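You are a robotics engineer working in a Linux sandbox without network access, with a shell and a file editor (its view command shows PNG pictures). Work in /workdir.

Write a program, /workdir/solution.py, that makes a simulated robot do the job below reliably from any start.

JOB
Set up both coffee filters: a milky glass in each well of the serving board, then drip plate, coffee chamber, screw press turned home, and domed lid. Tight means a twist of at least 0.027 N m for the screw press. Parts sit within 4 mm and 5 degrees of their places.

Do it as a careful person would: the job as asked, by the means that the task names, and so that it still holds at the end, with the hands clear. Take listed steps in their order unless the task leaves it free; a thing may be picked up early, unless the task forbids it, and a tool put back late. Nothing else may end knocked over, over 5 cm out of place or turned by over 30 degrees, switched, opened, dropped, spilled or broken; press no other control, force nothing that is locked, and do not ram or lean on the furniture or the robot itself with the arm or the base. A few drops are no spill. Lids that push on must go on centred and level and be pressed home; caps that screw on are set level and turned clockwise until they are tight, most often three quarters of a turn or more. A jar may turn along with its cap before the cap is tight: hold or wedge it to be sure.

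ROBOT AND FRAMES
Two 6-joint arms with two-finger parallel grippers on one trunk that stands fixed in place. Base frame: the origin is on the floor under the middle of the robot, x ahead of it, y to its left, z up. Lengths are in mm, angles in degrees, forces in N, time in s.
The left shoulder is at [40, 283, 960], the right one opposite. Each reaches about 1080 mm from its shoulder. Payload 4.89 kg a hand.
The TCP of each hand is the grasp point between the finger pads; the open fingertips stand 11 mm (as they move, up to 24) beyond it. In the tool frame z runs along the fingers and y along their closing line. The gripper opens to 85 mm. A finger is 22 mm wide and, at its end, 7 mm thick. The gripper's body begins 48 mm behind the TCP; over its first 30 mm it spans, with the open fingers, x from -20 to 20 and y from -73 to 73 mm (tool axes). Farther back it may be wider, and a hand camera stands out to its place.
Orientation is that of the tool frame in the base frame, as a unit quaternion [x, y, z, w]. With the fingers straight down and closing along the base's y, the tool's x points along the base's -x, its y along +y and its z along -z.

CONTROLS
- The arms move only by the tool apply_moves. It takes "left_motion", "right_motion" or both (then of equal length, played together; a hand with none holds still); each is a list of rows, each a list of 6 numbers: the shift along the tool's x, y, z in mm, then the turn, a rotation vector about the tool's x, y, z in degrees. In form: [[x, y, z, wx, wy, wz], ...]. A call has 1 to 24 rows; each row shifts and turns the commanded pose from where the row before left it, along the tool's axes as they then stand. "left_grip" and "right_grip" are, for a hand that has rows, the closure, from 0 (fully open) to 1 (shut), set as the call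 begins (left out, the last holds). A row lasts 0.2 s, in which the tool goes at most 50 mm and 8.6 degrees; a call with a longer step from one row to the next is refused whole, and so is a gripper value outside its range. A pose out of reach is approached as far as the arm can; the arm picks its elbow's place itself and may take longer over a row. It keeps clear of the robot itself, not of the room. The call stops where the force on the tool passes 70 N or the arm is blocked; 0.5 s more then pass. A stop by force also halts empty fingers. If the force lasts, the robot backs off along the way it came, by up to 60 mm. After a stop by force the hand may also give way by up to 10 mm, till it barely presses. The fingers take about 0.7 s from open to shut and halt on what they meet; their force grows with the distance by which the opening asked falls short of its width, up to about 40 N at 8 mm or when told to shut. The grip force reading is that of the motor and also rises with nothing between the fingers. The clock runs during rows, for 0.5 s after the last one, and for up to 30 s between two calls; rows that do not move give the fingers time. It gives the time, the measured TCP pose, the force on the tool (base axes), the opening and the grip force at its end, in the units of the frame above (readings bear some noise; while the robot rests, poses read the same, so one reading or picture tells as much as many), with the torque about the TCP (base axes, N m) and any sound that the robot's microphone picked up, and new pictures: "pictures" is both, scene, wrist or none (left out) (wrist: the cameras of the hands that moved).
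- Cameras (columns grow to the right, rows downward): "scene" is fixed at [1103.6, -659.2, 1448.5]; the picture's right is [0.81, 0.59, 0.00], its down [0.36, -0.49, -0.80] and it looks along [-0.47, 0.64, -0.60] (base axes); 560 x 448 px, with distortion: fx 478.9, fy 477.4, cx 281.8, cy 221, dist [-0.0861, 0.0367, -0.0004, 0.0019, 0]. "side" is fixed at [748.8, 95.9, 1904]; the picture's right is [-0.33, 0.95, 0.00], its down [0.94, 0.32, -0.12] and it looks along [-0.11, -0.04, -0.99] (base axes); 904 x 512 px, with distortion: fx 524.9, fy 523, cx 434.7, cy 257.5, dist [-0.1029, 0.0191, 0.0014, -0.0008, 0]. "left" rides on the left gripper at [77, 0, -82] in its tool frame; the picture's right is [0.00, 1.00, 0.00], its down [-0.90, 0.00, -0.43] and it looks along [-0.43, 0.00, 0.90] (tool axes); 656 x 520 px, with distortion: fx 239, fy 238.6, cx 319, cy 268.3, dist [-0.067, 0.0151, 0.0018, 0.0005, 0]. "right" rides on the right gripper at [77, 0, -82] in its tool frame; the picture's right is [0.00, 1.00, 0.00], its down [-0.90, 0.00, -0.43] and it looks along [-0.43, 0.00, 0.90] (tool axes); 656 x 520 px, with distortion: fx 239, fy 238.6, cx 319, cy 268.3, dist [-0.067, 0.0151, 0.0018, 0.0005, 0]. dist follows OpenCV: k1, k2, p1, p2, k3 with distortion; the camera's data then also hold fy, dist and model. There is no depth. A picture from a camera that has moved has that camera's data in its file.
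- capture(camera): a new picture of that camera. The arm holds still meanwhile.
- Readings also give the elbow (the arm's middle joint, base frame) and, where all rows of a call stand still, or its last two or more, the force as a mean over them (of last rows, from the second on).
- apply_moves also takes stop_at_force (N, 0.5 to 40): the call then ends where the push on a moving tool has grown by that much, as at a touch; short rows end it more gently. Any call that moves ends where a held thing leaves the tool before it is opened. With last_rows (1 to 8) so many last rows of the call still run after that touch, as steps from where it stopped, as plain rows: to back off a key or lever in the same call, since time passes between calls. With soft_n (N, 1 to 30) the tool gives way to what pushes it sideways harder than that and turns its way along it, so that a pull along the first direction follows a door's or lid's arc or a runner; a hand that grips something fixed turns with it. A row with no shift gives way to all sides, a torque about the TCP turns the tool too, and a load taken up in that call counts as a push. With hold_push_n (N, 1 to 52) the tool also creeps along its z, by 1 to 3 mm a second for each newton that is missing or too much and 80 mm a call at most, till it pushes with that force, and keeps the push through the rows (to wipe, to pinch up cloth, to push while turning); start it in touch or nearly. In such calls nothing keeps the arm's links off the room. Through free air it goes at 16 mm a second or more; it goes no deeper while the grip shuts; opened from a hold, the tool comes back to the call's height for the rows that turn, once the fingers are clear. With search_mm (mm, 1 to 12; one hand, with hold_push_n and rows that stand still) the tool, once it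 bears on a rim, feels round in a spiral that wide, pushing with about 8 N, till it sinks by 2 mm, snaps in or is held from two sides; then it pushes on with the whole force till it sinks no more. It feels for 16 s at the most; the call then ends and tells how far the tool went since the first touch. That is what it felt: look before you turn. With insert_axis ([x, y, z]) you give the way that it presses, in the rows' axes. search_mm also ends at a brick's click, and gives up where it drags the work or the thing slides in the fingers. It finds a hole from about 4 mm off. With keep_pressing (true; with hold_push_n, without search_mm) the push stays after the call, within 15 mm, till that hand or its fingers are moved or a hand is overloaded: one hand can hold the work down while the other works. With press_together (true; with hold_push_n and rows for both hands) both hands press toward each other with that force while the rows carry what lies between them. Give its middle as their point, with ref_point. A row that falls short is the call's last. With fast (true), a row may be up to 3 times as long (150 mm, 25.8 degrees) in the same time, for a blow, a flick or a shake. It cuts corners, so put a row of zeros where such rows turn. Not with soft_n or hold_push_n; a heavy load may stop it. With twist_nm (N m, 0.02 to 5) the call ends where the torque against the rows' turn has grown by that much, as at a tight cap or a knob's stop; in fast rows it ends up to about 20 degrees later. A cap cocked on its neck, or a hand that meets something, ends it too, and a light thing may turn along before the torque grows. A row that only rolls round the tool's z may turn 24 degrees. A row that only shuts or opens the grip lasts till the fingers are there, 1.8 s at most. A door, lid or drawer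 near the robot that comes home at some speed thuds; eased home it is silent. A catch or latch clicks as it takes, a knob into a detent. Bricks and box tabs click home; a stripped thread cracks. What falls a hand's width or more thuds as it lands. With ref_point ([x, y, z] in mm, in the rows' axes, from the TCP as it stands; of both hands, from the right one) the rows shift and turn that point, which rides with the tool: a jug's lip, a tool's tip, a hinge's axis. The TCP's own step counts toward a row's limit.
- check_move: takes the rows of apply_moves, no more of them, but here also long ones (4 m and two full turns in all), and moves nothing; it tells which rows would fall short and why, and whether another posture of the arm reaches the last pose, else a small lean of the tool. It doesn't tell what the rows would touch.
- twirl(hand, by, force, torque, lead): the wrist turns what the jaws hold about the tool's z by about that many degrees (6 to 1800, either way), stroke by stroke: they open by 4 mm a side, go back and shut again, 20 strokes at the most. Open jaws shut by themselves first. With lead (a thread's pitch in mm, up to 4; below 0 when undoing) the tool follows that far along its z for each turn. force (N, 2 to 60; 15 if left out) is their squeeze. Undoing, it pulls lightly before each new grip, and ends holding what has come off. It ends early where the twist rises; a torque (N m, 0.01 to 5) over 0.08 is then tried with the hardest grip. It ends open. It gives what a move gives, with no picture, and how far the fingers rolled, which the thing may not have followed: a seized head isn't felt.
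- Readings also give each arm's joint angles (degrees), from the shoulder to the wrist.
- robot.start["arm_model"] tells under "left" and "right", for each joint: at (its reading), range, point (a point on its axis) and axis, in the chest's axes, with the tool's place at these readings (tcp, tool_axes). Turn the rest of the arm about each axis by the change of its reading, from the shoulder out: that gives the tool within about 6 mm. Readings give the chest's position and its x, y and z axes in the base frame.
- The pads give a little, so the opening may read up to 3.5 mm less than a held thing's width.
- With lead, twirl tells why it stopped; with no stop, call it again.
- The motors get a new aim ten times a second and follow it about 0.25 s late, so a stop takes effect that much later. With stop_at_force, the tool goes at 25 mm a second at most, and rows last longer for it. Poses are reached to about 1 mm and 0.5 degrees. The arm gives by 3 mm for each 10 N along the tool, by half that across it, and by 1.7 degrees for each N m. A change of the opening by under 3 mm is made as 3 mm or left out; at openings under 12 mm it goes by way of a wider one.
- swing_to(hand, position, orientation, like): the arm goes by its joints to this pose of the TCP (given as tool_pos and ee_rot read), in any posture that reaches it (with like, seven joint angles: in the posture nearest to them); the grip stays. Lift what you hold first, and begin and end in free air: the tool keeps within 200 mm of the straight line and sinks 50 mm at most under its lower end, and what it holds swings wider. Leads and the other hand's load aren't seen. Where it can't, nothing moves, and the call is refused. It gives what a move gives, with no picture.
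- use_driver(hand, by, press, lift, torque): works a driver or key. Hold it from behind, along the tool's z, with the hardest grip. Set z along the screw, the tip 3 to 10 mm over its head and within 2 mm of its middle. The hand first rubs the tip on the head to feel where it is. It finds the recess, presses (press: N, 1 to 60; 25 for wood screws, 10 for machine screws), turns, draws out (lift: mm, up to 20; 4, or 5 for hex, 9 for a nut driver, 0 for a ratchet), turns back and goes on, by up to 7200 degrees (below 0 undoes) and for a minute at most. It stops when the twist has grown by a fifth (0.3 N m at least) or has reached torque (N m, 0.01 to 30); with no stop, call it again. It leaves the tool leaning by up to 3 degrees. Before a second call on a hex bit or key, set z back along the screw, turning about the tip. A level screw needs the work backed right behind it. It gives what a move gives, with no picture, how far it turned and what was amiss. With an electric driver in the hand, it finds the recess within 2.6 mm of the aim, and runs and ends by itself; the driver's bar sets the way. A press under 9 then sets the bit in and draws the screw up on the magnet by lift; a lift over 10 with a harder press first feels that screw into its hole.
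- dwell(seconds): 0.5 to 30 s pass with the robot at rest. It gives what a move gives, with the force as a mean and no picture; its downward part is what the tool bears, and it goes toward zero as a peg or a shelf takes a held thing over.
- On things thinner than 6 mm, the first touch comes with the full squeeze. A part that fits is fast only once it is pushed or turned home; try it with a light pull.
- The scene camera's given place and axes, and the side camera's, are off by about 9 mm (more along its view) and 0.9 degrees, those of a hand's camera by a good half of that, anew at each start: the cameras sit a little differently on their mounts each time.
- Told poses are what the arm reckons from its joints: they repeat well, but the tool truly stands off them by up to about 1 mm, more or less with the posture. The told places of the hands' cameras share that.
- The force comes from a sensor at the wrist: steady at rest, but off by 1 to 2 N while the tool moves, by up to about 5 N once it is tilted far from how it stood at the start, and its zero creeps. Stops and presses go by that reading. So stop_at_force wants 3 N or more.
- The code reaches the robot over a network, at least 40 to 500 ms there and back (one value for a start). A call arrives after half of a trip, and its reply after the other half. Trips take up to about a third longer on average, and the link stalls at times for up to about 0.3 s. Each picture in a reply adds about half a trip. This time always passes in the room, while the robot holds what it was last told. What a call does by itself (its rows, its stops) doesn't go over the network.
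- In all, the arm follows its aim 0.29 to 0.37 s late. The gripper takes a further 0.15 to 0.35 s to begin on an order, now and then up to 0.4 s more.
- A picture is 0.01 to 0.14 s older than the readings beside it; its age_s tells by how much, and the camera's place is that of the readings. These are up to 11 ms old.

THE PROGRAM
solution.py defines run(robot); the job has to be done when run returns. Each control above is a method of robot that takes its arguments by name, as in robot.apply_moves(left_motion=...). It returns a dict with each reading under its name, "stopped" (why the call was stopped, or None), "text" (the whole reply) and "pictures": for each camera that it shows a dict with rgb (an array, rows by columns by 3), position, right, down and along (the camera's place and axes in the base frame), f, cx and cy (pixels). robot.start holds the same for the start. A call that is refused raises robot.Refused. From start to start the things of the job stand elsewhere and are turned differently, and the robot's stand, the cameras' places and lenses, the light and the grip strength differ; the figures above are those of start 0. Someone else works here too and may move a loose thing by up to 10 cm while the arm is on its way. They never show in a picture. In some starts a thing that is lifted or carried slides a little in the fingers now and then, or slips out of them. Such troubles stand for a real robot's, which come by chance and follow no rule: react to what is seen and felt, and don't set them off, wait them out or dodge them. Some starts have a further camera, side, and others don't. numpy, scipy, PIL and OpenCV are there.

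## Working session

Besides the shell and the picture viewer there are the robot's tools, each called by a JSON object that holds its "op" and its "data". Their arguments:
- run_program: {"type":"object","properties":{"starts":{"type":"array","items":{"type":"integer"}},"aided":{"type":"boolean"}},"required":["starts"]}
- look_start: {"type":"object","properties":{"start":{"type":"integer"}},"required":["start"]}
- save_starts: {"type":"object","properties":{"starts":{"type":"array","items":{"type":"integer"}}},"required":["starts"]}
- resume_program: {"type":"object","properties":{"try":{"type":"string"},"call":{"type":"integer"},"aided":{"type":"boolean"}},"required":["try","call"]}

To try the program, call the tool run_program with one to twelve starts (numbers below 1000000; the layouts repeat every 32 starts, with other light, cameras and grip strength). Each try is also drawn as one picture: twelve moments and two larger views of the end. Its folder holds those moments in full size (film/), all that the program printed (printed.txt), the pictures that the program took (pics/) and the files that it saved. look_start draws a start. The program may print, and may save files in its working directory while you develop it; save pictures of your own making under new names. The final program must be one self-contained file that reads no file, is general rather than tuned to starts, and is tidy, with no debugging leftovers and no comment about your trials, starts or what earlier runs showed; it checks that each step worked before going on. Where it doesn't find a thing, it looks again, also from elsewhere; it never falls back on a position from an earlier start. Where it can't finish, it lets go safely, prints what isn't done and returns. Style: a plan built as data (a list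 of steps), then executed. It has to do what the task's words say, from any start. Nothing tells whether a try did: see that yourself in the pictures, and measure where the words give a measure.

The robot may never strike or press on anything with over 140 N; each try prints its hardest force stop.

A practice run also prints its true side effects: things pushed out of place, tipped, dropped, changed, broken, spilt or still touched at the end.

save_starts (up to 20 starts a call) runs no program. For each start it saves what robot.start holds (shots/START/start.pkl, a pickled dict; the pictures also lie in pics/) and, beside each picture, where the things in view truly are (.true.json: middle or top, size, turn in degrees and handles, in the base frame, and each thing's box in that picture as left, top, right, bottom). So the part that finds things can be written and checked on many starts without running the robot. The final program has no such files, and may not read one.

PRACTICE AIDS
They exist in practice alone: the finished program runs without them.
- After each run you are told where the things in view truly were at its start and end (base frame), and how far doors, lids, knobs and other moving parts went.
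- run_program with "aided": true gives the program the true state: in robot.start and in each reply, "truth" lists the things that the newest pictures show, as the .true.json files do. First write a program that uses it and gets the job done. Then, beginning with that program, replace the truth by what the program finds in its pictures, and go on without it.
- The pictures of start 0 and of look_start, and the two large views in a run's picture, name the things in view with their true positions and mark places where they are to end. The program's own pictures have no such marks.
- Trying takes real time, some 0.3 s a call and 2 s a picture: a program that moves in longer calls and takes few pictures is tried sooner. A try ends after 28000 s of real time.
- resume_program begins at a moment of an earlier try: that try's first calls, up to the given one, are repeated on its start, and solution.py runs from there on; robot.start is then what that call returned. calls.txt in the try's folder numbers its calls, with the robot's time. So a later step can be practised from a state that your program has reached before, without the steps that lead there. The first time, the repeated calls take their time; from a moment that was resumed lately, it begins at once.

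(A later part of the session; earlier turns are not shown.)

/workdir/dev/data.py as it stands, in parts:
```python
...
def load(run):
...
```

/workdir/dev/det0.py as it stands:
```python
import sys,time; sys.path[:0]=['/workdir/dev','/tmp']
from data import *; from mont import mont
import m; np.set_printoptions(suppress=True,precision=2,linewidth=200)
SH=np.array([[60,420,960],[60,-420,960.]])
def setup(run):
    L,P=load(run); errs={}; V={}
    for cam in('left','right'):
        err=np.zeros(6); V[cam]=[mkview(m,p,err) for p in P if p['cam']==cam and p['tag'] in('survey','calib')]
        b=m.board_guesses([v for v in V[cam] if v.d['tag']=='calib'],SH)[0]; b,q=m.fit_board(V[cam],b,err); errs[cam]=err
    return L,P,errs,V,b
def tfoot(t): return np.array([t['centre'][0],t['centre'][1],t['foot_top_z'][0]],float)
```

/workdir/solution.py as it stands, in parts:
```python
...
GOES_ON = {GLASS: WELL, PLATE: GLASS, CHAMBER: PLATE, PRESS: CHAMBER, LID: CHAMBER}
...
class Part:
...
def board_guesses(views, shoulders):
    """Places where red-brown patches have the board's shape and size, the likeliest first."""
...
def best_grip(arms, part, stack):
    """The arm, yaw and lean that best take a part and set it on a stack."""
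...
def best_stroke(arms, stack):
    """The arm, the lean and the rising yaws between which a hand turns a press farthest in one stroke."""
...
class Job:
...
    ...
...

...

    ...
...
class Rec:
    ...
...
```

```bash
    def lean(self):
        return self.seat[3]

    @property
    def offset(self):
        return -tool_axes(np.r_[0, 0, 0, 0, self.lean]) @ self.seat[:3]

    def foot(self):
        place, axes = self.arm.aim
        return place + axes @ self.seat[:3]

    def measure(self, view, seat):
        """The seat that a view shows, starting from a guess, and how well it shows."""
        place, axes = view.hand
        up = axes @ tool_axes(np.r_[0, 0, 0, 0, seat[3]])[2]
        foot, tilt, support = fit_part([view], CONTOURS[self.kind], place + axes @ seat[:3], (4, 4),
                                       np.degrees(np.arcsin([-up[1], up[0]])), (4, 3, 2, 1.5, 1.5))
        up = axes.T @ tilted(tilt)[:, 2]
        return np.r_[axes.T @ (foot - place), np.degrees(np.arctan2(-up[0], -up[2]))], support

    def slid_seats(self):
        """Seats that the part may have slid or swung to between the pads."""
        pads = np.array([0, 0, fingertip(self.kind.width) - self.kind.bite])
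        for swing, aside, down in itertools.product((0, -9, 9, -18, 18), (0, -4, 4), (0, 4, 8, 12)):
            foot = pads + tilted((0, -swing)) @ (self.seat[:3] - pads) + [aside, 0, down]
            yield np.r_[foot, self.lean + swing]

    def check(self, view):
        """Makes sure that the part is still held, and follows it where it has slid."""
        if abs(self.arm.read("grip_width") - self.kind.width) > 5:
            raise Slipped(f"the {self.kind.name} has left the fingers")
        sight, support = self.measure(view, self.seat + self.first_sight - self.first_seat)
        if support < 0.85 * self.first_support:
            fits = [self.measure(view, seat) for seat in self.slid_seats()]
            sight, support = max([(sight, support + 0.08), *fits], key=lambda fit: fit[1])
        slide = (sight - self.first_sight) * [1, 0, 1, 1]
        if support > LEAST_SUPPORT:
            noticeable = np.linalg.norm(slide[:3]) > 2 or abs(slide[3]) > 3
            self.seat = self.first_seat + noticeable * slide
            self.arm.load = load_balls(self.kind, self.offset, self.lean)
E
cat > src/e_job.py <<'E'


# ---------------------------------------------------------------- the steps

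TRIES = 6
TALLEST = 105.0    # of the things on the counter
BOARD_GAZES = ((0, 15, 240), (90, 0, 240), (160, -30, 260), (-90, 0, 240))    # turn, lean and distance
SURVEYS = (((-430, 70), (-300, -70), (-170, 70), (170, -70), (300, 70), (430, -70)),    # along and across the board
           ((-560, 0), (-380, -170), (-120, -170), (120, -170), (380, -170), (560, 0), (380, 170), (0, 170), (-380, 170)))
NUDGES = ((0, 0), (0, 0), (1.5, 0), (-1.5, 0), (0, 1.5), (0, -1.5))
TIGHT_TWIST = 0.075    # N m


class Job:
    """The steps of the plan. Each checks its own result, and raises Unfinished where it cannot get there."""

    def __init__(self, robot):
        self.robot, self.world = robot, World()
        self.arms = [Arm(robot, side, self.world) for side in ("left", "right")]
        self.shoulders = np.array([arm.base for arm in self.arms])
        self.high_up = max(arm.pose[2] for arm in self.arms)
        self.board = self.hold = None
        self.views, self.spots = [], []

    def nearest_arm(self, place):
        return min(self.arms, key=lambda arm: np.linalg.norm((arm.base - place)[:2]))

    def park(self, arm):
        goal = np.array([arm.base[0] + 370, 0.9 * arm.base[1], self.high_up, 0, 0])
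        if np.linalg.norm(arm.pose[:3] - goal[:3]) > 10:
            arm.travel(goal)

    def make_way(self, arm):
        for other in self.arms:
            if other is not arm:
                self.park(other)
        return arm

    # ---- the board and the parts

    def overviews(self):
        """Views of the whole workplace: those of the start, then new ones with the hands elsewhere."""
        fixed = {name: picture for name, picture in self.robot.start["pictures"].items() if name in ("scene", "side")}
        yield [View(picture, np.zeros(6)) for picture in fixed.values()]
        for arm, ahead, aside in itertools.product(self.arms, (450, 700), (0.9, 0.3)):
            view = self.make_way(arm).look_from(np.array([ahead, aside * arm.base[1], self.high_up, 0, 10]))
            yield [view] + [View(self.robot.capture(camera=name)["pictures"][name], np.zeros(6)) for name in fixed]

    def take_board(self, board):
        """Notes the board. Until the parts are found, all the counter counts as covered with tall things."""
        self.board, self.world.top = board, board[2]
        self.world.stacks = [{WELL: Part(WELL, well)} for well in wells_of(board)]
        self.world.clutter = np.array([[*board[:2], 3000, board[2] + TALLEST]])

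    def find_board(self):
        for views in self.overviews():
            for guess in board_guesses(views, self.shoulders)[:2]:
                target = np.r_[guess[:2], max(guess[2], self.high_up - 400)]
                view = self.make_way(self.nearest_arm(target)).look_at(target, 0, 15, 360)
                for closer in board_guesses([view] + views, self.shoulders)[:2]:
                    board, support = fit_board([view], closer)
                    if support > 0.4:
                        return self.take_board(board)
        raise Unfinished("it does not show in any picture")

    def survey(self, arm, spots):
        """Views of those of some spots, given along and across the board, that lie on an arm's side."""
        along = np.subtract(*self.world.wells()[::-1]) / WELL_SPACING
        targets = [self.board[:3] + a * along + b * np.cross(UP, along) for a, b in spots]
        targets = [np.r_[max(x, arm.base[0] + 240), y, z] for x, y, z in targets]
        targets = [target for target in targets if self.nearest_arm(target) is arm]
        self.spots += targets
        leans = [np.clip((np.linalg.norm(arm.base - target) - 800) / 6, 0, 20) for target in targets]
        return [self.make_way(arm).look_at(target, 0, lean, 310) for target, lean in zip(targets, leans)]

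    def calibrate_cameras(self):
        """Each hand views the board from all sides, which tells how its camera truly sits."""
        boards = []
        for arm in sorted(self.arms, key=lambda arm: np.linalg.norm((arm.base - self.board[:3])[:2])):
            views = []
            for further in (0, 50):
                views += [self.make_way(arm).look_at(self.board[:3], turn + further / 2, lean, distance + further)
                          for turn, lean, distance in BOARD_GAZES]
                guess = [*board_guesses(views, self.shoulders), self.board][0]
                views += [] if further else self.survey(arm, SURVEYS[0])
                arm.camera_error[:] = 0
                board, support = fit_board(views, self.board if further else guess, arm.camera_error)
                if support > 0.7:
                    break
            else:
                raise Unfinished(f"the board does not show clearly to the {arm.side} camera")
            self.views += views
            boards.append(board)
        self.take_board(np.r_[np.mean(boards, axis=0)[:3], boards[0][3]])

    def on_counter(self, views, low, high):
        """The parts that stand on the counter within a rectangle."""
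        return [part for part in find_parts(views, low, high, self.world.top)
                if np.min(np.linalg.norm(self.world.wells() - part.foot, axis=1)) > 45]

    def take_stock(self):
        for spots in ((), *SURVEYS[1:]):
            self.views += [view for arm in self.arms for view in self.survey(arm, spots)]
            low, high = np.min(self.spots, axis=0)[:2] - 170, np.max(self.spots, axis=0)[:2] + 170
            parts = self.on_counter(self.views, low, high)
            missing = [kind.name for kind in KINDS if sum(part.kind is kind for part in parts) < 2]
            if not missing:
                break
        else:
            raise Unfinished("fewer than two show of: " + ", ".join(missing))
        self.world.loose = [part for kind in KINDS for part in [p for p in parts if p.kind is kind][:2]]
        self.world.clutter = np.reshape([[*part.foot[:2], part.kind.radius, part.foot[2] + part.kind.height]
                                         for part in parts if part not in self.world.loose], (-1, 4))
        rims = find_rims(self.views, low - 70, high + 70, self.world.top, self.world.obstacles())
        self.world.clutter = np.vstack([self.world.clutter, rims])

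    def notice(self, views, middle, reach):
        """Notes where the loose parts near a place stand now, and returns those that show."""
        found, seen = self.on_counter(views, middle[:2] - reach, middle[:2] + reach), []
        pairs = [(new, old) for new in found for old in self.world.loose if new.kind is old.kind]
        for new, old in sorted(pairs, key=lambda pair: gap_between(*pair)):
            if new in found and old not in seen and np.linalg.norm((new.foot - old.foot)[:2]) < reach:
                old.foot = new.foot
                found.remove(new)
                seen.append(old)
        return seen

    def search(self, arm, part):
        """Looks from several sides for a part that is not where it was."""
        middle, views = np.r_[part.foot[:2], self.world.top], []
        for spread, reach in ((70, 170), (170, 320)):
            for spot in middle + ring(spread, 0, 4)[0]:
                views.append(arm.look_at(np.r_[max(spot[0], arm.base[0] + 240), spot[1:]], 0, 10, 300))
            if part in self.notice(views, middle, reach):
                return
            for level in (self.world.top + BOARD_HEIGHT, *{stack[GOES_ON[part.kind]].foot[2] + part.kind.rise
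                                                            for stack in self.world.stacks}):
                others = [stack[part.kind] for stack in self.world.stacks if part.kind in stack] + self.world.loose
                for found in find_parts(views, self.board[:2] - 120, self.board[:2] + 120, level):
                    if found.kind is part.kind and all(gap_between(found, other) > -12 for other in others if other is not part):
                        part.foot = found.foot
                        return
        raise Unfinished(f"the {part.kind.name} is not to be found standing upright")

    # ---- taking a part

    def choose_part(self, kind, well):
        """Of the loose parts of a kind, the one whose way to this well leaves the best way for the other."""
        def cost(part, stack):
            return best_grip(self.arms, part, stack).cost + 0.03 * np.linalg.norm(part.foot - stack[WELL].foot)

        stacks = [self.world.stacks[well], self.world.stacks[1 - well]]
        orders = itertools.permutations(part for part in self.world.loose if part.kind is kind)
        return min(orders, key=lambda order: sum(map(cost, order, stacks)))[0]

    def still_there(self, part, view):
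        foot = find_again([view], part.kind, part.foot, 6)
        if foot is not None:
            part.foot = foot
        return foot is not None

    def reach_for(self, grip, stack):
        """Brings the open fingers round a part, looking at it on the way. Tells whether they got there."""
        arm, part, kind = self.make_way(grip.arm), grip.part, grip.part.kind
        hover, planned = hover_height(self.world, part), grip.pose()
        view = arm.look_from(raised(planned, hover), opening=kind.opening)
        seen = self.notice([view], part.foot, 150) if part.foot[2] < self.world.top + 3 else []
        if part not in seen and not self.still_there(part, view):
            self.search(arm, part)
            return False
        obstacles = self.world.obstacles([part, *stack.values()] if part in stack.values() else [part])
        if np.linalg.norm(grip.pose() - planned) > 6 or arm.clearance(grip.pose()[None], kind.opening, obstacles) < 1:
            return False
        arm.glide([raised(grip.pose(), kind.height - kind.floor + 14)], look=True)
        if self.still_there(part, arm.settled_view()):
            pose, seen_at = grip.pose(), part.foot
            stopped = arm.glide([raised(pose, kind.height - kind.floor + 10), pose], 5, stop_at_force=4, look=True)
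            if not stopped and self.still_there(part, arm.view()) and np.linalg.norm(part.foot - seen_at) < 3:
                part.foot = seen_at
                return True
        arm.glide([arm.within_reach(raised(arm.pose, grip.pose()[2] + hover - arm.pose[2]))], 20)
        return False

    def pick(self, part, stack):
        for _ in range(TRIES):
            grip = best_grip(self.arms, part, stack)
            if grip.cost >= HOPELESS:
                raise Unfinished("no hand has the reach and the room to carry it there")
            if self.reach_for(grip, stack):
                if abs(grip.arm.grip(0, look=True) - part.kind.width) < 4:
                    self.hold = Hold(grip, grip.arm.settled_view())
                    self.world.loose = [other for other in self.world.loose if other is not part]
                    stack.pop(part.kind, None)
                    return
                grip.arm.grip(part.kind.opening)
        raise Unfinished("the fingers do not get hold of it")

    # ---- setting it down

    def setting_pose(self, stack):
        hold = self.hold
        poses, costs = setting_poses(hold.arm, hold.kind, stack, hold.offset, hold.lean)
        return poses[np.argmin(costs + 0.05 * abs(poses[:, 3] - hold.arm.pose[3]))]

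    def sight_seat(self, stack):
        """Carries the load to beside its seat, and measures what it is to be set on."""
        hold, under = self.hold, stack[GOES_ON[self.hold.kind]]
        poses = sighting_poses(hold.arm, self.setting_pose(stack), under, hold.kind)
        for pose, reach in zip(poses, (6, 6, 20, 40)):
            pose[4] = hold.lean
            rise = max(0, self.world.top + BOARD_HEIGHT + 10 - hold.foot()[2])
            view = hold.arm.look_from(pose, rise=rise)
            hold.check(view)
            view.cover(hold.arm.load)
            foot = find_again([view], under.kind, under.foot, reach)
            if foot is not None:
                under.foot = foot
                return
        raise Unfinished(f"the {under.kind.name} is not where it was")

    def lower(self, seat, yaw):
        """Lowers the load onto its seat until it bears. Returns how high above the seat it ended."""
        hold, arm, kind = self.hold, self.hold.arm, self.hold.kind
        above = lambda height: hand_at(seat + height * UP, hold.offset, yaw, hold.lean)
        hold.check(arm.look_from(above(kind.entry + 12)))
        arm.glide([above(kind.entry + 8), above(kind.entry + 4)], 8)
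        arm.glide([above(-8)], 2.5, stop_at_force=4, look=True)
        hold.check(arm.view())
        if kind in (PRESS, LID) and hold.foot()[2] - seat[2] < 0.6 * kind.entry:
            arm.glide([raised(arm.pose, seat[2] - hold.foot()[2] - 14)], 2.5, stop_at_force=13)
        return hold.foot()[2] - seat[2]

    def put(self, stack):
        kind = self.hold.kind
        for nudge in NUDGES:
            self.sight_seat(stack)
            seat = stack[GOES_ON[kind]].foot + [*nudge, kind.rise]
            if self.lower(seat, self.setting_pose(stack)[3]) < 0.6 * kind.entry:
                self.hold.part.foot = np.r_[self.hold.foot()[:2], seat[2]]
                stack[kind] = self.hold.part
                return
        raise Unfinished("it does not go into its seat")

    def release(self):
        """Opens, draws the fingers up past the part, and returns a view of it."""
        arm, kind = self.hold.arm, self.hold.kind
        self.hold, arm.load = None, NO_LOAD
        arm.grip(release_opening(kind))
        return self.withdraw(arm, kind.height - kind.floor + 15)

    @staticmethod
    def withdraw(arm, height):
        clear = raised(arm.pose, height)
        arm.glide(arm.within_reach(np.linspace(arm.pose, clear, 5)), 20)
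        arm.glide([arm.within_reach(raised(clear, 15))], 20, opening=FULL_OPENING, look=True)
        return arm.settled_view()

    def sits_well(self, stack, kind, view):
        """Whether a part shows level and in its place."""
        part, under = stack[kind], stack[GOES_ON[kind]]
        if kind is PRESS:
            return self.still_there(under, view) and press_height(view, under.foot) < PRESS.rise + 5
        if not self.still_there(part, view):
            return False
        _, tilt, _ = fit_part([view], CONTOURS[kind], part.foot, (2, 4))
        return np.linalg.norm(tilt) < 4 and np.linalg.norm((part.foot - under.foot)[:2]) < 3

    def recover(self):
        """Lets go of what has slipped, and finds where it went."""
        arm, part = self.hold.arm, self.hold.part
        part.foot = np.r_[self.hold.foot()[:2], self.world.top]
        self.world.loose.append(part)
        self.release()
        self.search(arm, part)

    def set_part(self, kind, well):
        stack = self.world.stacks[well]
        part = self.choose_part(kind, well)
        for _ in range(TRIES):
            self.pick(part, stack)
            try:
                self.put(stack)
            except Slipped:
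                self.recover()
                continue
            if self.sits_well(stack, kind, self.release()):
                return
        raise Unfinished("it does not stay in its seat")

    # ---- the screw press

    def turn_until_tight(self, arm, pose, lean, low, high, push):
        """Turns the knob clockwise, stroke by stroke. The push keeps the chamber from turning along.

        Returns whether the twist rose, and rose again at once on a new grip.
        """
        def turn(start, end, depth, **options):
            count = int(np.ceil(abs(end - start) / (8 if lean else 23))) + 1
            return arm.follow([pose(yaw, -depth) for yaw in np.linspace(start, end, count)], **options)

        yaw, depth, turned, resisted = (low + high) / 2, 0.5 * push, 0, False
        tight = False
        while not tight and turned < 2700:
            turn(yaw, high, 0)
            if abs(arm.grip(0) - PRESS.width) > 4:
                raise Unfinished("the fingers miss the knob")
            unloaded = arm.read("contact_force")[2]
            for _ in range(3):
                arm.glide([pose(high, -depth)], 4)
                force = arm.read("contact_force")[2] - unloaded
                if abs(force - push) < 1.5:
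                    break
                depth = np.clip(depth + 0.5 * (push - force), 2, 0.9 * push)
            stopped = turn(high, low, depth, twist_nm=TIGHT_TWIST)
            yaw = high - (high - arm.pose[3]) % 360 if stopped else low
            yaw = yaw if yaw > low - 10 else high
            tight, resisted = bool(stopped) and resisted and high - yaw < 60, bool(stopped)
            turned += max(high - yaw, 60)
            arm.glide([pose(yaw, 0)], 5)
            arm.grip(PRESS.width + 9)
        turn(yaw, (low + high) / 2, 0)
        return tight

    def turn_home(self, well):
        stack = self.world.stacks[well]
        chamber = stack[CHAMBER]
        arm, lean, low, high = best_stroke(self.arms, stack)
        pose = lambda yaw, height: hand_at(chamber.foot + (PRESS.rise - 1.5 + height) * UP, grip_offset(PRESS, lean), yaw, lean)
        middle = (low + high) / 2
        view = self.make_way(arm).look_from(pose(middle, 50), opening=FULL_OPENING)
        for push in (12, 16):
            if not self.still_there(chamber, view):
                raise Unfinished("the chamber is not where it was")
            arm.glide([arm.within_reach(pose(middle, 28))], 15, opening=PRESS.width + 10)
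            arm.grip(PRESS.width + 10)
            if arm.glide(arm.within_reach([pose(middle, height) for height in (20, 12, 6, 0)]), 5, stop_at_force=6):
                raise Unfinished("the fingers do not get round the knob")
            tight = self.turn_until_tight(arm, pose, lean, low, high, push)
            view = self.withdraw(arm, 35)
            if tight and self.still_there(chamber, view) and press_height(view, chamber.foot) < HOME_RISE + 2.5:
                stack[PRESS].foot = chamber.foot + HOME_RISE * UP
                return
        raise Unfinished("it does not come tight")

    # ---- the end

    def inspect(self, well):
        """Looks at a finished filter once more."""
        stack = self.world.stacks[well]
        arm = self.make_way(self.nearest_arm(stack[LID].foot))
        for turn in (0, 40, -40):
            if self.sits_well(stack, LID, arm.look_at(stack[LID].foot, turn, 10, 190)):
                return
        raise Unfinished("its lid is out of place")

    def clear_hands(self):
        """Puts back whatever is still held, and takes both hands away."""
        if self.hold:
            arm, back = self.hold.arm, self.hold.part.foot
            poses, costs = rated_poses(arm, back, self.hold.offset, self.hold.lean, 30,
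                                       release_opening(self.hold.kind), self.world.obstacles())
            arm.travel(raised(poses[costs.argmin()], 20), rise=10)
            arm.glide([raised(poses[costs.argmin()], -8)], 2.5, stop_at_force=4)
            self.release()
        for arm in self.arms:
            if arm.read("grip_width") < PRESS.width + 5:
                arm.grip(PRESS.width + 10)
            self.park(arm)


# ---------------------------------------------------------------- the plan

@dataclass(frozen=True)
class Step:
    title: str
    action: object
    arguments: tuple = ()


def make_plan():
    plan = [Step("find the serving board", Job.find_board),
            Step("calibrate the hand cameras", Job.calibrate_cameras),
            Step("find the parts", Job.take_stock)]
    for kind, well in itertools.product(KINDS, (0, 1)):
        plan.append(Step(f"set the {kind.name} of filter {well + 1}", Job.set_part, (kind, well)))
        if kind is PRESS:
            plan.append(Step(f"turn the {kind.name} of filter {well + 1} home", Job.turn_home, (well,)))
    return plan + [Step(f"inspect filter {well + 1}", Job.inspect, (well,)) for well in (0, 1)]


def run(robot):
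    job, plan = Job(robot), make_plan()
    for number, step in enumerate(plan):
        try:
            step.action(job, *step.arguments)
        except (Unfinished, robot.Refused) as reason:
            print(f"Could not {step.title}: {reason}.")
            print("Not done: " + "; ".join(left.title for left in plan[number:]) + ".")
            break
    else:
        print("Both filters are set up.")
    try:
        job.clear_hands()
    except robot.Refused as reason:
        print(f"Could not take the hands away: {reason}.")
E
sed -i 's/^from scipy.ndimage import maximum_filter/from scipy.ndimage import label, maximum_filter/' src/a_core.py
cat > dev/trace.py <<'E'


# ======== development tracing
import pickle, sys, time as _time, traceback
class Rec:
    def __init__(s,robot):
        s.r=robot; s.start=robot.start; s.Refused=robot.Refused; s.log=[]; s.n=0; s.truth=robot.start.get('truth') or []; s.last=robot.start; s.lines=[]; s.step=''
        s.log.append(dict(n=0,name='start',tag='',reply={k:v for k,v in robot.start.items() if k!='pictures'},pics=list(robot.start['pictures'])))
    def say(s,*a,loud=False):
        l='%3d %5.0fs '%(s.n,s.last.get('t',0))+' '.join(str(np.round(x,1)) if isinstance(x,np.ndarray) else '%.2f'%x if isinstance(x,float) else str(x) for x in a); s.lines.append(l)
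        if loud: print(l[:200])
    def __getattr__(s,name):
        def f(**k):
            fr=sys._getframe(); names=[]
            while fr: names.append(fr.f_code.co_name); fr=fr.f_back
            tag='/'.join(n for n in names[::-1] if n in vars(Job) or n in('look_from','look_at','grip'))
            try: r=getattr(s.r,name)(**k)
            except s.Refused as e: s.say('REFUSED',tag,e,k,loud=True); raise
            s.n+=1
            if 't' in r: s.last=r
            if r.get('pictures'): s.truth=r.get('truth') or []
            s.log.append(dict(n=s.n,name=name,tag=tag,step=s.step,args=k,reply={a:b for a,b in r.items() if a!='pictures'},pics=list(r.get('pictures') or {})))
            extra=[l for l in r['text'].split('\n') if not l.startswith(('t:','left','right','chest','taken','stopped in row'))]
            st=r.get('stopped'); usual=st and ('as much as was asked' in st or 'amount asked' in st)
            if extra or (st and not (usual and ('lower' in tag or 'turn_until' in tag))): s.say('!!',tag,st,extra,loud=True)
            if 'turn_until' in tag and 'twist_nm' in k:
                sd='left' if 'left_motion' in k else 'right'; s.say('    stroke',r[sd+'_tool_pos'],r[sd+'_contact_force'],r[sd+'_joint angles'][6],bool(st))
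            return r
        return f
    def near(s,name,foot,h):
        T=[t for t in s.truth if t['name']==name]
        if not T: return None,None
        t=min(T,key=lambda t:np.linalg.norm(np.array(t['centre'])-foot-[0,0,h/2])); return np.array(t['centre'])-[0,0,h/2],t['tilt']
R=None
def _wrap(owner,name,after):
    f=getattr(owner,name) if owner else globals()[name]
    def g(*a,**k):
        r=f(*a,**k); after(r,*a,**k); return r
    if owner: setattr(owner,name,g)
    else: globals()[name]=g
def _cmp(kind,foot):
    t,tilt=R.near(kind.name,foot,kind.height); return ('',) if t is None else ('err',foot-t,'tilt',tilt)
_wrap(None,'fit_board',lambda r,v,b,e=None:R.say('board',r[0],r[1],'' if e is None else np.array(e)))
_wrap(None,'find_again',lambda r,v,k,f,reach=0:R.say('   again',k.name,None,f,*_cmp(k,f),loud=True) if r is None else R.say('   again',k.name,r,'moved',(r-f)[:2],*_cmp(k,r)))
_wrap(None,'press_height',lambda r,v,c:R.say('   press height',float(r),*_cmp(PRESS,c+r*UP)))
_wrap(None,'best_stroke',lambda r,*a:R.say('   stroke',r[0].side,*r[1:]))
_wrap(Job,'take_stock',lambda r,j:[R.say('   part',p.kind.name,p.foot) for p in j.world.loose]+[R.say('   clutter',c) for c in j.world.clutter])
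_wrap(Job,'reach_for',lambda r,j,g,st:R.say('  reach',r,g.arm.side,'cost',float(g.cost),g.pose(),loud=not r))
_wrap(Job,'search',lambda r,j,a,p:R.say('  searched',p.kind.name,p.foot,*_cmp(p.kind,p.foot),loud=True))
_wrap(Job,'lower',lambda r,j,seat,yaw:R.say('  lowered to',float(r),'seat',seat,'yaw',float(yaw),loud=abs(r)>2.5))
_wrap(Job,'sits_well',lambda r,j,st,k,v:R.say('  sits',r,st[k].foot,'true',*R.near(k.name,st[k].foot,k.height),loud=not r))
_notice=Job.notice
def _n(j,views,middle,reach):
    old={p:p.foot for p in j.world.loose}; seen=_notice(j,views,middle,reach)
    for p in seen:
        if np.linalg.norm(p.foot-old[p])>4: R.say('  MOVED',p.kind.name,old[p],p.foot,*_cmp(p.kind,p.foot),loud=True)
    return seen
Job.notice=_n
def _true_seat(h,view):
    place,axes=view.hand; t,tilt=R.near(h.kind.name,place+axes@h.seat[:3],h.kind.height)
    return ('',) if t is None else ('true',axes.T@(t-place)-h.first_seat[:3],tilt)
_wrap(Hold,'__init__',lambda r,h,g,v:R.say('   hold',h.seat,'bias',h.first_sight-h.seat,float(h.first_support),*_true_seat(h,v)))
_measure=Hold.measure; _check=Hold.check
def _m(h,view,seat):
    r=_measure(h,view,seat); h.__dict__.setdefault('ms',[]).append(r); return r
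def _c(h,view):
    h.ms=[]; old=h.seat
    try: _check(h,view)
    finally:
        if h.ms:
            b=max(h.ms,key=lambda r:r[1]); ts=_true_seat(h,view)
            R.say('   check',h.ms[0][0]-h.first_sight,float(h.ms[0][1]),*(('best',b[0]-h.first_sight,float(b[1])) if len(h.ms)>1 else ()),'slide',h.seat-h.first_seat,*ts,
                  loud=bool(np.any(abs(old-h.seat)>1.5)) or (len(ts)>1 and np.linalg.norm(ts[1]-(h.seat-h.first_seat)[:3])>3))
Hold.measure=_m; Hold.check=_c
_make_plan=make_plan
def make_plan():
    def traced(s):
        def act(job,*a):
            R.step=s.title; R.say('==',s.title); t=_time.process_time(); s.action(job,*a); R.say('   cpu',_time.process_time()-t)
        return Step(s.title,act,s.arguments)
    return [traced(s) for s in _make_plan()]
_run=run
def run(robot):
    global R
    R=Rec(robot); np.set_printoptions(suppress=True,linewidth=200)
    try: _run(R)
    except Exception: R.say(traceback.format_exc()); raise
    finally:
        pickle.dump(R.log,open('log.pkl','wb')); open('trace.txt','w').write('\n'.join(R.lines)+'\n')
E
cat > mk.sh <<'E'
#!/bin/sh
cd /workdir
cat src/a_core.py src/b_view.py src/c_find.py src/d_grip.py src/e_job.py > /tmp/m.py
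if [ "$1" = final ]; then cp /tmp/m.py solution.py; else cat /tmp/m.py dev/trace.py $1 > solution.py; fi
python3 -c "import ast;ast.parse(open('/workdir/solution.py').read())"
E
chmod +x mk.sh; ./mk.sh; python3 -m pyflakes /tmp/m.py 2>&1 | head
```

```text
python3.13: No module named pyflakes
```

```bash
cd /workdir; wc -l src/* solution.py; ls shots/0 shots/0/pics; cat > /tmp/p1.py <<'E'
import sys,glob; sys.path[:0]=['/workdir/dev']
from det0 import *
class Fake:
    def __init__(s,start): s.start=start
for n in range(16):
    st=pickle.load(open(f'/workdir/shots/{n}/start.pkl','rb')); job=m.Job(Fake(st)); W=job.world
    T=json.load(open(glob.glob(f'/workdir/shots/{n}/pics/*scene.true.json')[0])); T=T if isinstance(T,list) else T['things']
    b=m.board_guesses(next(job.overviews()),job.shoulders)[0]
    tb=[t for f in glob.glob(f'/workdir/shots/{n}/pics/*.true.json') for t in (lambda x:x if isinstance(x,list) else x['things'])(json.load(open(f))) if t['name']=='serving board']
    if tb: b=np.r_[tb[0]['centre'][:2],800,90*round(b[3]/90)]
    elif n in(1,5): b=np.array([640,-155,800,0.]) if n==1 else np.array([690,-105,800,0.])
    else: b=np.r_[b[:2],800,90*round(b[3]/90)]
    job.take_board(b); W.clutter=np.zeros((0,4))
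    W.loose=[m.Part(k,tfoot(t)) for t in T for k in m.KINDS if k.name==t['name']]
    out=[]; t0=time.time()
    for k in m.KINDS:
        for w in(0,1):
            S=W.stacks[w]; p=job.choose_part(k,w); g=m.best_grip(job.arms,p,S); out.append('%s%.0f/%d'%(g.arm.side[0],g.cost,g.lean))
            W.loose.remove(p); p.foot=S[m.GOES_ON[k]].foot+k.rise*m.UP; S[k]=p
            if k is m.PRESS: a,l,lo,hi=m.best_stroke(job.arms,S); out.append('[%s %d %.0f]'%(a.side[0],l,hi-lo))
    print(n,b[[0,1,3]].round(),*out,'%.1fs'%(time.time()-t0))
E
python3 /tmp/p1.py
```

```text
   358 src/a_core.py
   201 src/b_view.py
   200 src/c_find.py
   157 src/d_grip.py
   405 src/e_job.py
  1410 solution.py
  2731 total
shots/0:
pics
start.pkl

shots/0/pics:
000_left.json
000_left.png
000_left.true.json
000_right.json
000_right.png
000_right.true.json
000_scene.json
000_scene.png
000_scene.true.json
000_side.json
000_side.png
000_side.true.json
0 [855. -10.  90.] r0/0 l2/0 r0/0 l5/5 r5/5 l5/5 r10/10 [r 0 330] l10/10 [l 0 330] r10/10 l10/10 0.7s
1 [ 640. -155.    0.] l0/0 r0/0 l0/0 r27/20 l0/0 r40/-30 l0/0 [r 0 330] r0/0 [r 0 330] l0/0 r0/0 0.6s
2 [855. -10.  90.] r0/0 l2/0 r0/0 l5/5 r5/5 l5/5 r10/10 [r 0 330] l10/10 [l 0 330] r10/10 l10/10 0.6s
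3 [846.  -4.  90.] r0/0 l0/0 r0/0 l0/0 r5/5 l5/5 r8/5 [r 0 330] l10/10 [l 0 330] r10/10 l10/10 0.5s
4 [855. -10.  90.] r0/0 l2/0 r0/0 l5/5 r5/5 l5/5 r10/10 [r 0 330] l10/10 [l 0 330] r10/10 l10/10 0.6s
5 [ 690. -105.    0.] l0/0 r0/0 l0/0 r33/25 l0/0 l40/-30 l0/0 [r 0 330] r6/-5 [r 0 330] l0/0 l10/10 0.6s
6 [805. -60.  90.] r0/0 l0/0 r0/0 l0/0 r0/0 l2/0 r0/0 [r 0 330] l5/5 [r 0 330] r0/0 l5/5 0.3s
7 [805. -60.  90.] r0/0 l0/0 r0/0 l0/0 r0/0 l2/0 r0/0 [r 0 330] r5/5 [r 0 330] r0/0 l5/5 0.3s
8 [ 865. -111.   90.] r0/0 r10/10 r0/0 l18/15 r0/0 l24/15 r5/5 [r 0 330] r10/10 [r 10 165] r5/5 r12/10 0.7s
9 [805.  40.  90.] r0/0 l0/0 r0/0 l0/0 r0/0 l0/0 r5/5 [r 0 330] l0/0 [l 0 330] r5/5 l0/0 0.2s
10 [862.  -9.  90.] r1/0 l5/5 r5/0 l5/5 r7/5 l9/5 r10/10 [r 0 330] l10/10 [l 5 165] r10/10 l11/10 0.6s
11 [805. -60.  90.] r0/0 l0/0 r0/0 l2/0 r0/0 l2/0 r0/0 [r 0 330] l5/5 [r 0 330] r0/0 l5/5 0.3s
12 [805. -60.  90.] r0/0 l1/0 r0/0 l0/0 r0/0 l2/0 r0/0 [r 0 330] l5/5 [r 0 330] r0/0 l5/5 0.3s
13 [856.  -4.  90.] r0/0 l1/0 r2/0 l4/0 r5/5 l5/5 r10/10 [r 0 330] l10/10 [l 0 330] r10/10 l10/10 0.6s
14 [805. -60.  90.] r0/0 l0/0 r0/0 l0/0 r0/0 r0/0 r0/0 [r 0 330] l5/5 [r 0 330] r0/0 l5/5 0.3s
15 [805. -60.  90.] r0/0 l0/0 r0/0 l0/0 r0/0 l2/0 r0/0 [r 0 330] l5/5 [r 0 330] r0/0 l5/5 0.3s
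```

{"op": "run_program", "data": {"starts": [0,1], "aided": true}}

```text
start 0: the program ran to its end; ended at 672 s after 265 calls; force stops 0; side effects: none; picture: runs/015_start0/film.png
truly, at the start (base frame, mm): milky glass middle [752.0, 178.0, 842.0], turned -2.0 degrees; drip plate middle [885.0, 375.0, 809.0], turned 99.0 degrees; coffee chamber middle [722.0, 335.0, 830.0], turned -16.0 degrees; domed lid middle [899.0, 199.0, 818.0], turned 177.0 degrees; milky glass middle [715.0, -110.0, 842.0], turned -57.0 degrees; drip plate middle [834.0, -310.0, 809.0], turned 38.0 degrees; coffee chamber middle [704.0, -320.0, 830.0], turned -93.0 degrees; domed lid middle [709.0, -213.0, 818.0], turned 77.0 degrees; screw press middle [740.0, -4.0, 823.0], turned 11.0 degrees; screw press middle [753.0, 88.0, 823.0], turned 11.0 degrees; serving board middle [855.0, -10.0, 809.0], turned -90.0 degrees
truly, at the end (base frame, mm): milky glass middle [855.0, 48.0, 850.0], turned -13.0 degrees; drip plate middle [855.0, 49.0, 896.0], turned 60.0 degrees; coffee chamber middle [856.0, 48.0, 925.0], turned -53.0 degrees; domed lid middle [856.0, 47.0, 968.0], turned 167.0 degrees; milky glass middle [854.0, -68.0, 850.0], turned -59.0 degrees; drip plate middle [855.0, -68.0, 896.0], turned -10.0 degrees; coffee chamber middle [857.0, -68.0, 925.0], turned -141.0 degrees; domed lid middle [858.0, -68.0, 968.0], turned 87.0 degrees; screw press middle [857.0, -68.0, 940.0], turned -47.0 degrees; screw press middle [856.0, 48.0, 940.0], turned -19.0 degrees
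truly, parts that move: utensil drawer slides from 0 (shut) to 315 (open) mm: 0 at the start, 0 to 0 on the way, 0 at the end; spoon drawer slides from 0 (shut) to 315 (open) mm: 0 at the start, 0 to 0 on the way, 0 at the end
 25   112s    check [-1.9  0.   2.3 -0.7] 0.76 slide [-1.9  0.   2.3 -0.7] true [ 0.8  0.3 -0.6] 0
 26   114s    check [-1.  -0.4  1.3 -0.9] 0.76 best [-1.6 -0.1  1.9 -1.7] 0.93 slide [-1.6  0.   1.9 -1.7] true [ 0.6 -0.2 -0.7] 0
 28   119s    check [-0.1 -0.1 -0.7 -1.6] 0.96 slide [0. 0. 0. 0.] true [-0.4  0.2 -0.3] 1
 33   132s   MOVED milky glass [752.1 178.6 799.7] [826.3 171.5 799.7] err [ 0.3 -0.5  0.2] tilt 0
 33   132s   reach False left cost 2.22 [826.3 171.5 876.4  -8.7   0. ]
 99   299s    check [ 1.9  0.3 -2.   0.9] 0.48 best [ 0.1 -0.1 -2.6 -3.3] 0.74 slide [ 0.1  0.  -2.6 -3.3] true [ 0.6 -0.1 -0.1] 1
101   306s    check [ 0.4 -1.2 -1.2 -1.9] 0.25 best [-11.   -1.    4.1  19.2] 0.67 slide [-11.    0.    4.1  19.2] true [-0.4 -0.2 -0.8] 1
102   309s   lowered to -2.54 seat [854.9 -69.  921.1] yaw 14.97
169   452s    check [ 0.8 -0.3 -1.9  0.2] 0.72 slide [ 0.8  0.  -1.9  0.2] true [-1.  -0.  -0.3] 0
171   456s    check [ 0.4 -0.2 -0.8  1.5] 0.42 best [-6.  -1.1  4.4 12.4] 0.67 slide [-6.   0.   4.4 12.4] true [-1.8 -0.1  0.1] 0
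172   460s   lowered to -3.13 seat [853.4  48.5 921.1] yaw -16.28
240   603s    check [-0.3  0.1 -0.7 -2.3] 0.60 best [-0.7  0.1 -2.8 -7.4] 0.70 slide [-0.7  0.  -2.8 -7.4] true [ 0.6  0.  -0.7] 1
243   610s    check [-2.3  0.  -1.5 -7.7] 0.73 slide [-2.3  0.  -1.5 -7.7] true [-2.5  0.   0.2] 3
Both filters are set up.

start 1: the program ran to its end; ended at 648 s after 275 calls; force stops 0; side effects: none; picture: runs/015_start1/film.png
truly, at the start (base frame, mm): milky glass middle [807.0, -146.0, 842.0], turned 22.0 degrees; drip plate middle [947.0, -36.0, 809.0], turned -16.0 degrees; coffee chamber middle [1026.0, -167.0, 830.0], turned 34.0 degrees; domed lid middle [740.0, -26.0, 818.0], turned 170.0 degrees; milky glass middle [448.0, -186.0, 842.0], turned 104.0 degrees; drip plate middle [332.0, -175.0, 809.0], turned 171.0 degrees; coffee chamber middle [347.0, -48.0, 830.0], turned -14.0 degrees; domed lid middle [478.0, -78.0, 818.0], turned 80.0 degrees; screw press middle [896.0, -199.0, 823.0], turned 18.0 degrees; screw press middle [643.0, -42.0, 823.0], turned -42.0 degrees; mixing bowl middle [570.0, -350.0, 827.0], turned -180.0 degrees; pork piece middle [417.0, -349.0, 825.0], turned 90.0 degrees; pork piece middle [390.0, -378.0, 824.0], turned 0.0 degrees; pork bowl middle [390.0, -350.0, 833.0], turned -180.0 degrees; lime half middle [728.0, -340.0, 821.0], turned -90.0 degrees; lime half middle [760.0, -371.0, 820.0], turned 0.0 degrees
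truly, at the end (base frame, mm): milky glass middle [700.0, -155.0, 850.0], turned 22.0 degrees; drip plate middle [701.0, -156.0, 896.0], turned -77.0 degrees; coffee chamber middle [702.0, -157.0, 925.0], turned -22.0 degrees; domed lid middle [704.0, -157.0, 968.0], turned 160.0 degrees; milky glass middle [584.0, -154.0, 850.0], turned 112.0 degrees; drip plate middle [583.0, -155.0, 896.0], turned 90.0 degrees; coffee chamber middle [582.0, -156.0, 925.0], turned -88.0 degrees; domed lid middle [583.0, -157.0, 968.0], turned 80.0 degrees; screw press middle [702.0, -157.0, 940.0], turned -37.0 degrees; screw press middle [582.0, -156.0, 940.0], turned -134.0 degrees; pork piece middle [417.0, -349.0, 825.0], turned 90.0 degrees; pork piece middle [390.0, -378.0, 824.0], turned 0.0 degrees; pork bowl middle [390.0, -350.0, 833.0], turned -180.0 degrees; pork piece middle [390.0, -322.0, 824.0], turned -180.0 degrees; pork piece middle [362.0, -350.0, 824.0], turned -90.0 degrees; mixing bowl middle [570.0, -350.0, 827.0], turned -180.0 degrees
truly, parts that move: utensil drawer slides from 0 (shut) to 315 (open) mm: 0 at the start, 0 to 0 on the way, 0 at the end
 93   271s   MOVED domed lid [741.8 -26.6 800.3] [741.  -19.3 800.3] err [1.  6.7 0.8] tilt 0
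100   289s    check [0.1 0.1 0.1 0.1] 0.40 best [11.8  2.  -0.7 -7.7] 0.64 slide [11.8  0.  -0.7 -7.7] true [ 0.5 -0.2  0.2] 0
167   425s    check [-0.1 -0.1 -0.5 -3. ] 0.82 slide [-0.1  0.  -0.5 -3. ] true [0.6 0.3 0.2] 0
170   432s    check [-0.6 -0.  -1.4 -1.3] 0.89 slide [0. 0. 0. 0.] true [-0.2  0.2 -0. ] 4
239   570s    check [-0.5 -0.  -0.7 -3.1] 0.65 slide [-0.5  0.  -0.7 -3.1] true [ 0.2 -0.7  0.7] 0
241   574s    check [-1.5  0.1  0.7 -2. ] 0.64 slide [0. 0. 0. 0.] true [-0.8 -0.2 -0. ] 1
247   588s   MOVED domed lid [741.  -19.3 800.3] [741.8 -26.8 800.3] err [ 1.8 -0.8  0.8] tilt 0
247   588s   reach False right cost 0.00 [741.8 -26.8 850.7  20.7   0. ]
252   600s    check [-0.2 -0.1 -2.1 -4.2] 0.93 slide [-0.2  0.  -2.1 -4.2] true [ 1.   1.8 -0.1] 0
253   602s    check [ 0.  -0.1 -2.  -7.4] 0.75 slide [ 0.   0.  -2.  -7.4] true [-0.2  1.8  0. ] 4
255   606s    check [ -1.5   0.   -2.3 -10.8] 0.52 best [-1.1  0.1 -3.   1.9] 0.89 slide [-1.1  0.  -3.   1.9] true [-2.3  1.8 -0.3] 2
256   609s   lowered to 3.28 seat [ 701.1 -159.5  949.3] yaw 10.96
259   614s   sits False [ 704.8 -158.3  949.3] true [ 703.  -157.   949.5] 0
264   623s    check [-0.6  0.   0.1 -3.9] 0.95 slide [-0.6  0.   0.1 -3.9] true [1.9 1.5 0.7] 1
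265   626s    check [-0.5  0.   0.3 -6.5] 0.88 slide [-0.5  0.   0.3 -6.5] true [-0.1  0.9 -0.2] 4
267   630s    check [-0.3 -0.1 -0.3 -8.7] 0.65 best [-1.8 -0.2  0.1  1.8] 0.89 slide [0. 0. 0. 0.] true [-1.7  1.   0.3] 1
272   639s   sits False [ 584.5 -158.4  949.3] true [ 583.  -157.   949.5] 0
Both filters are set up.
```

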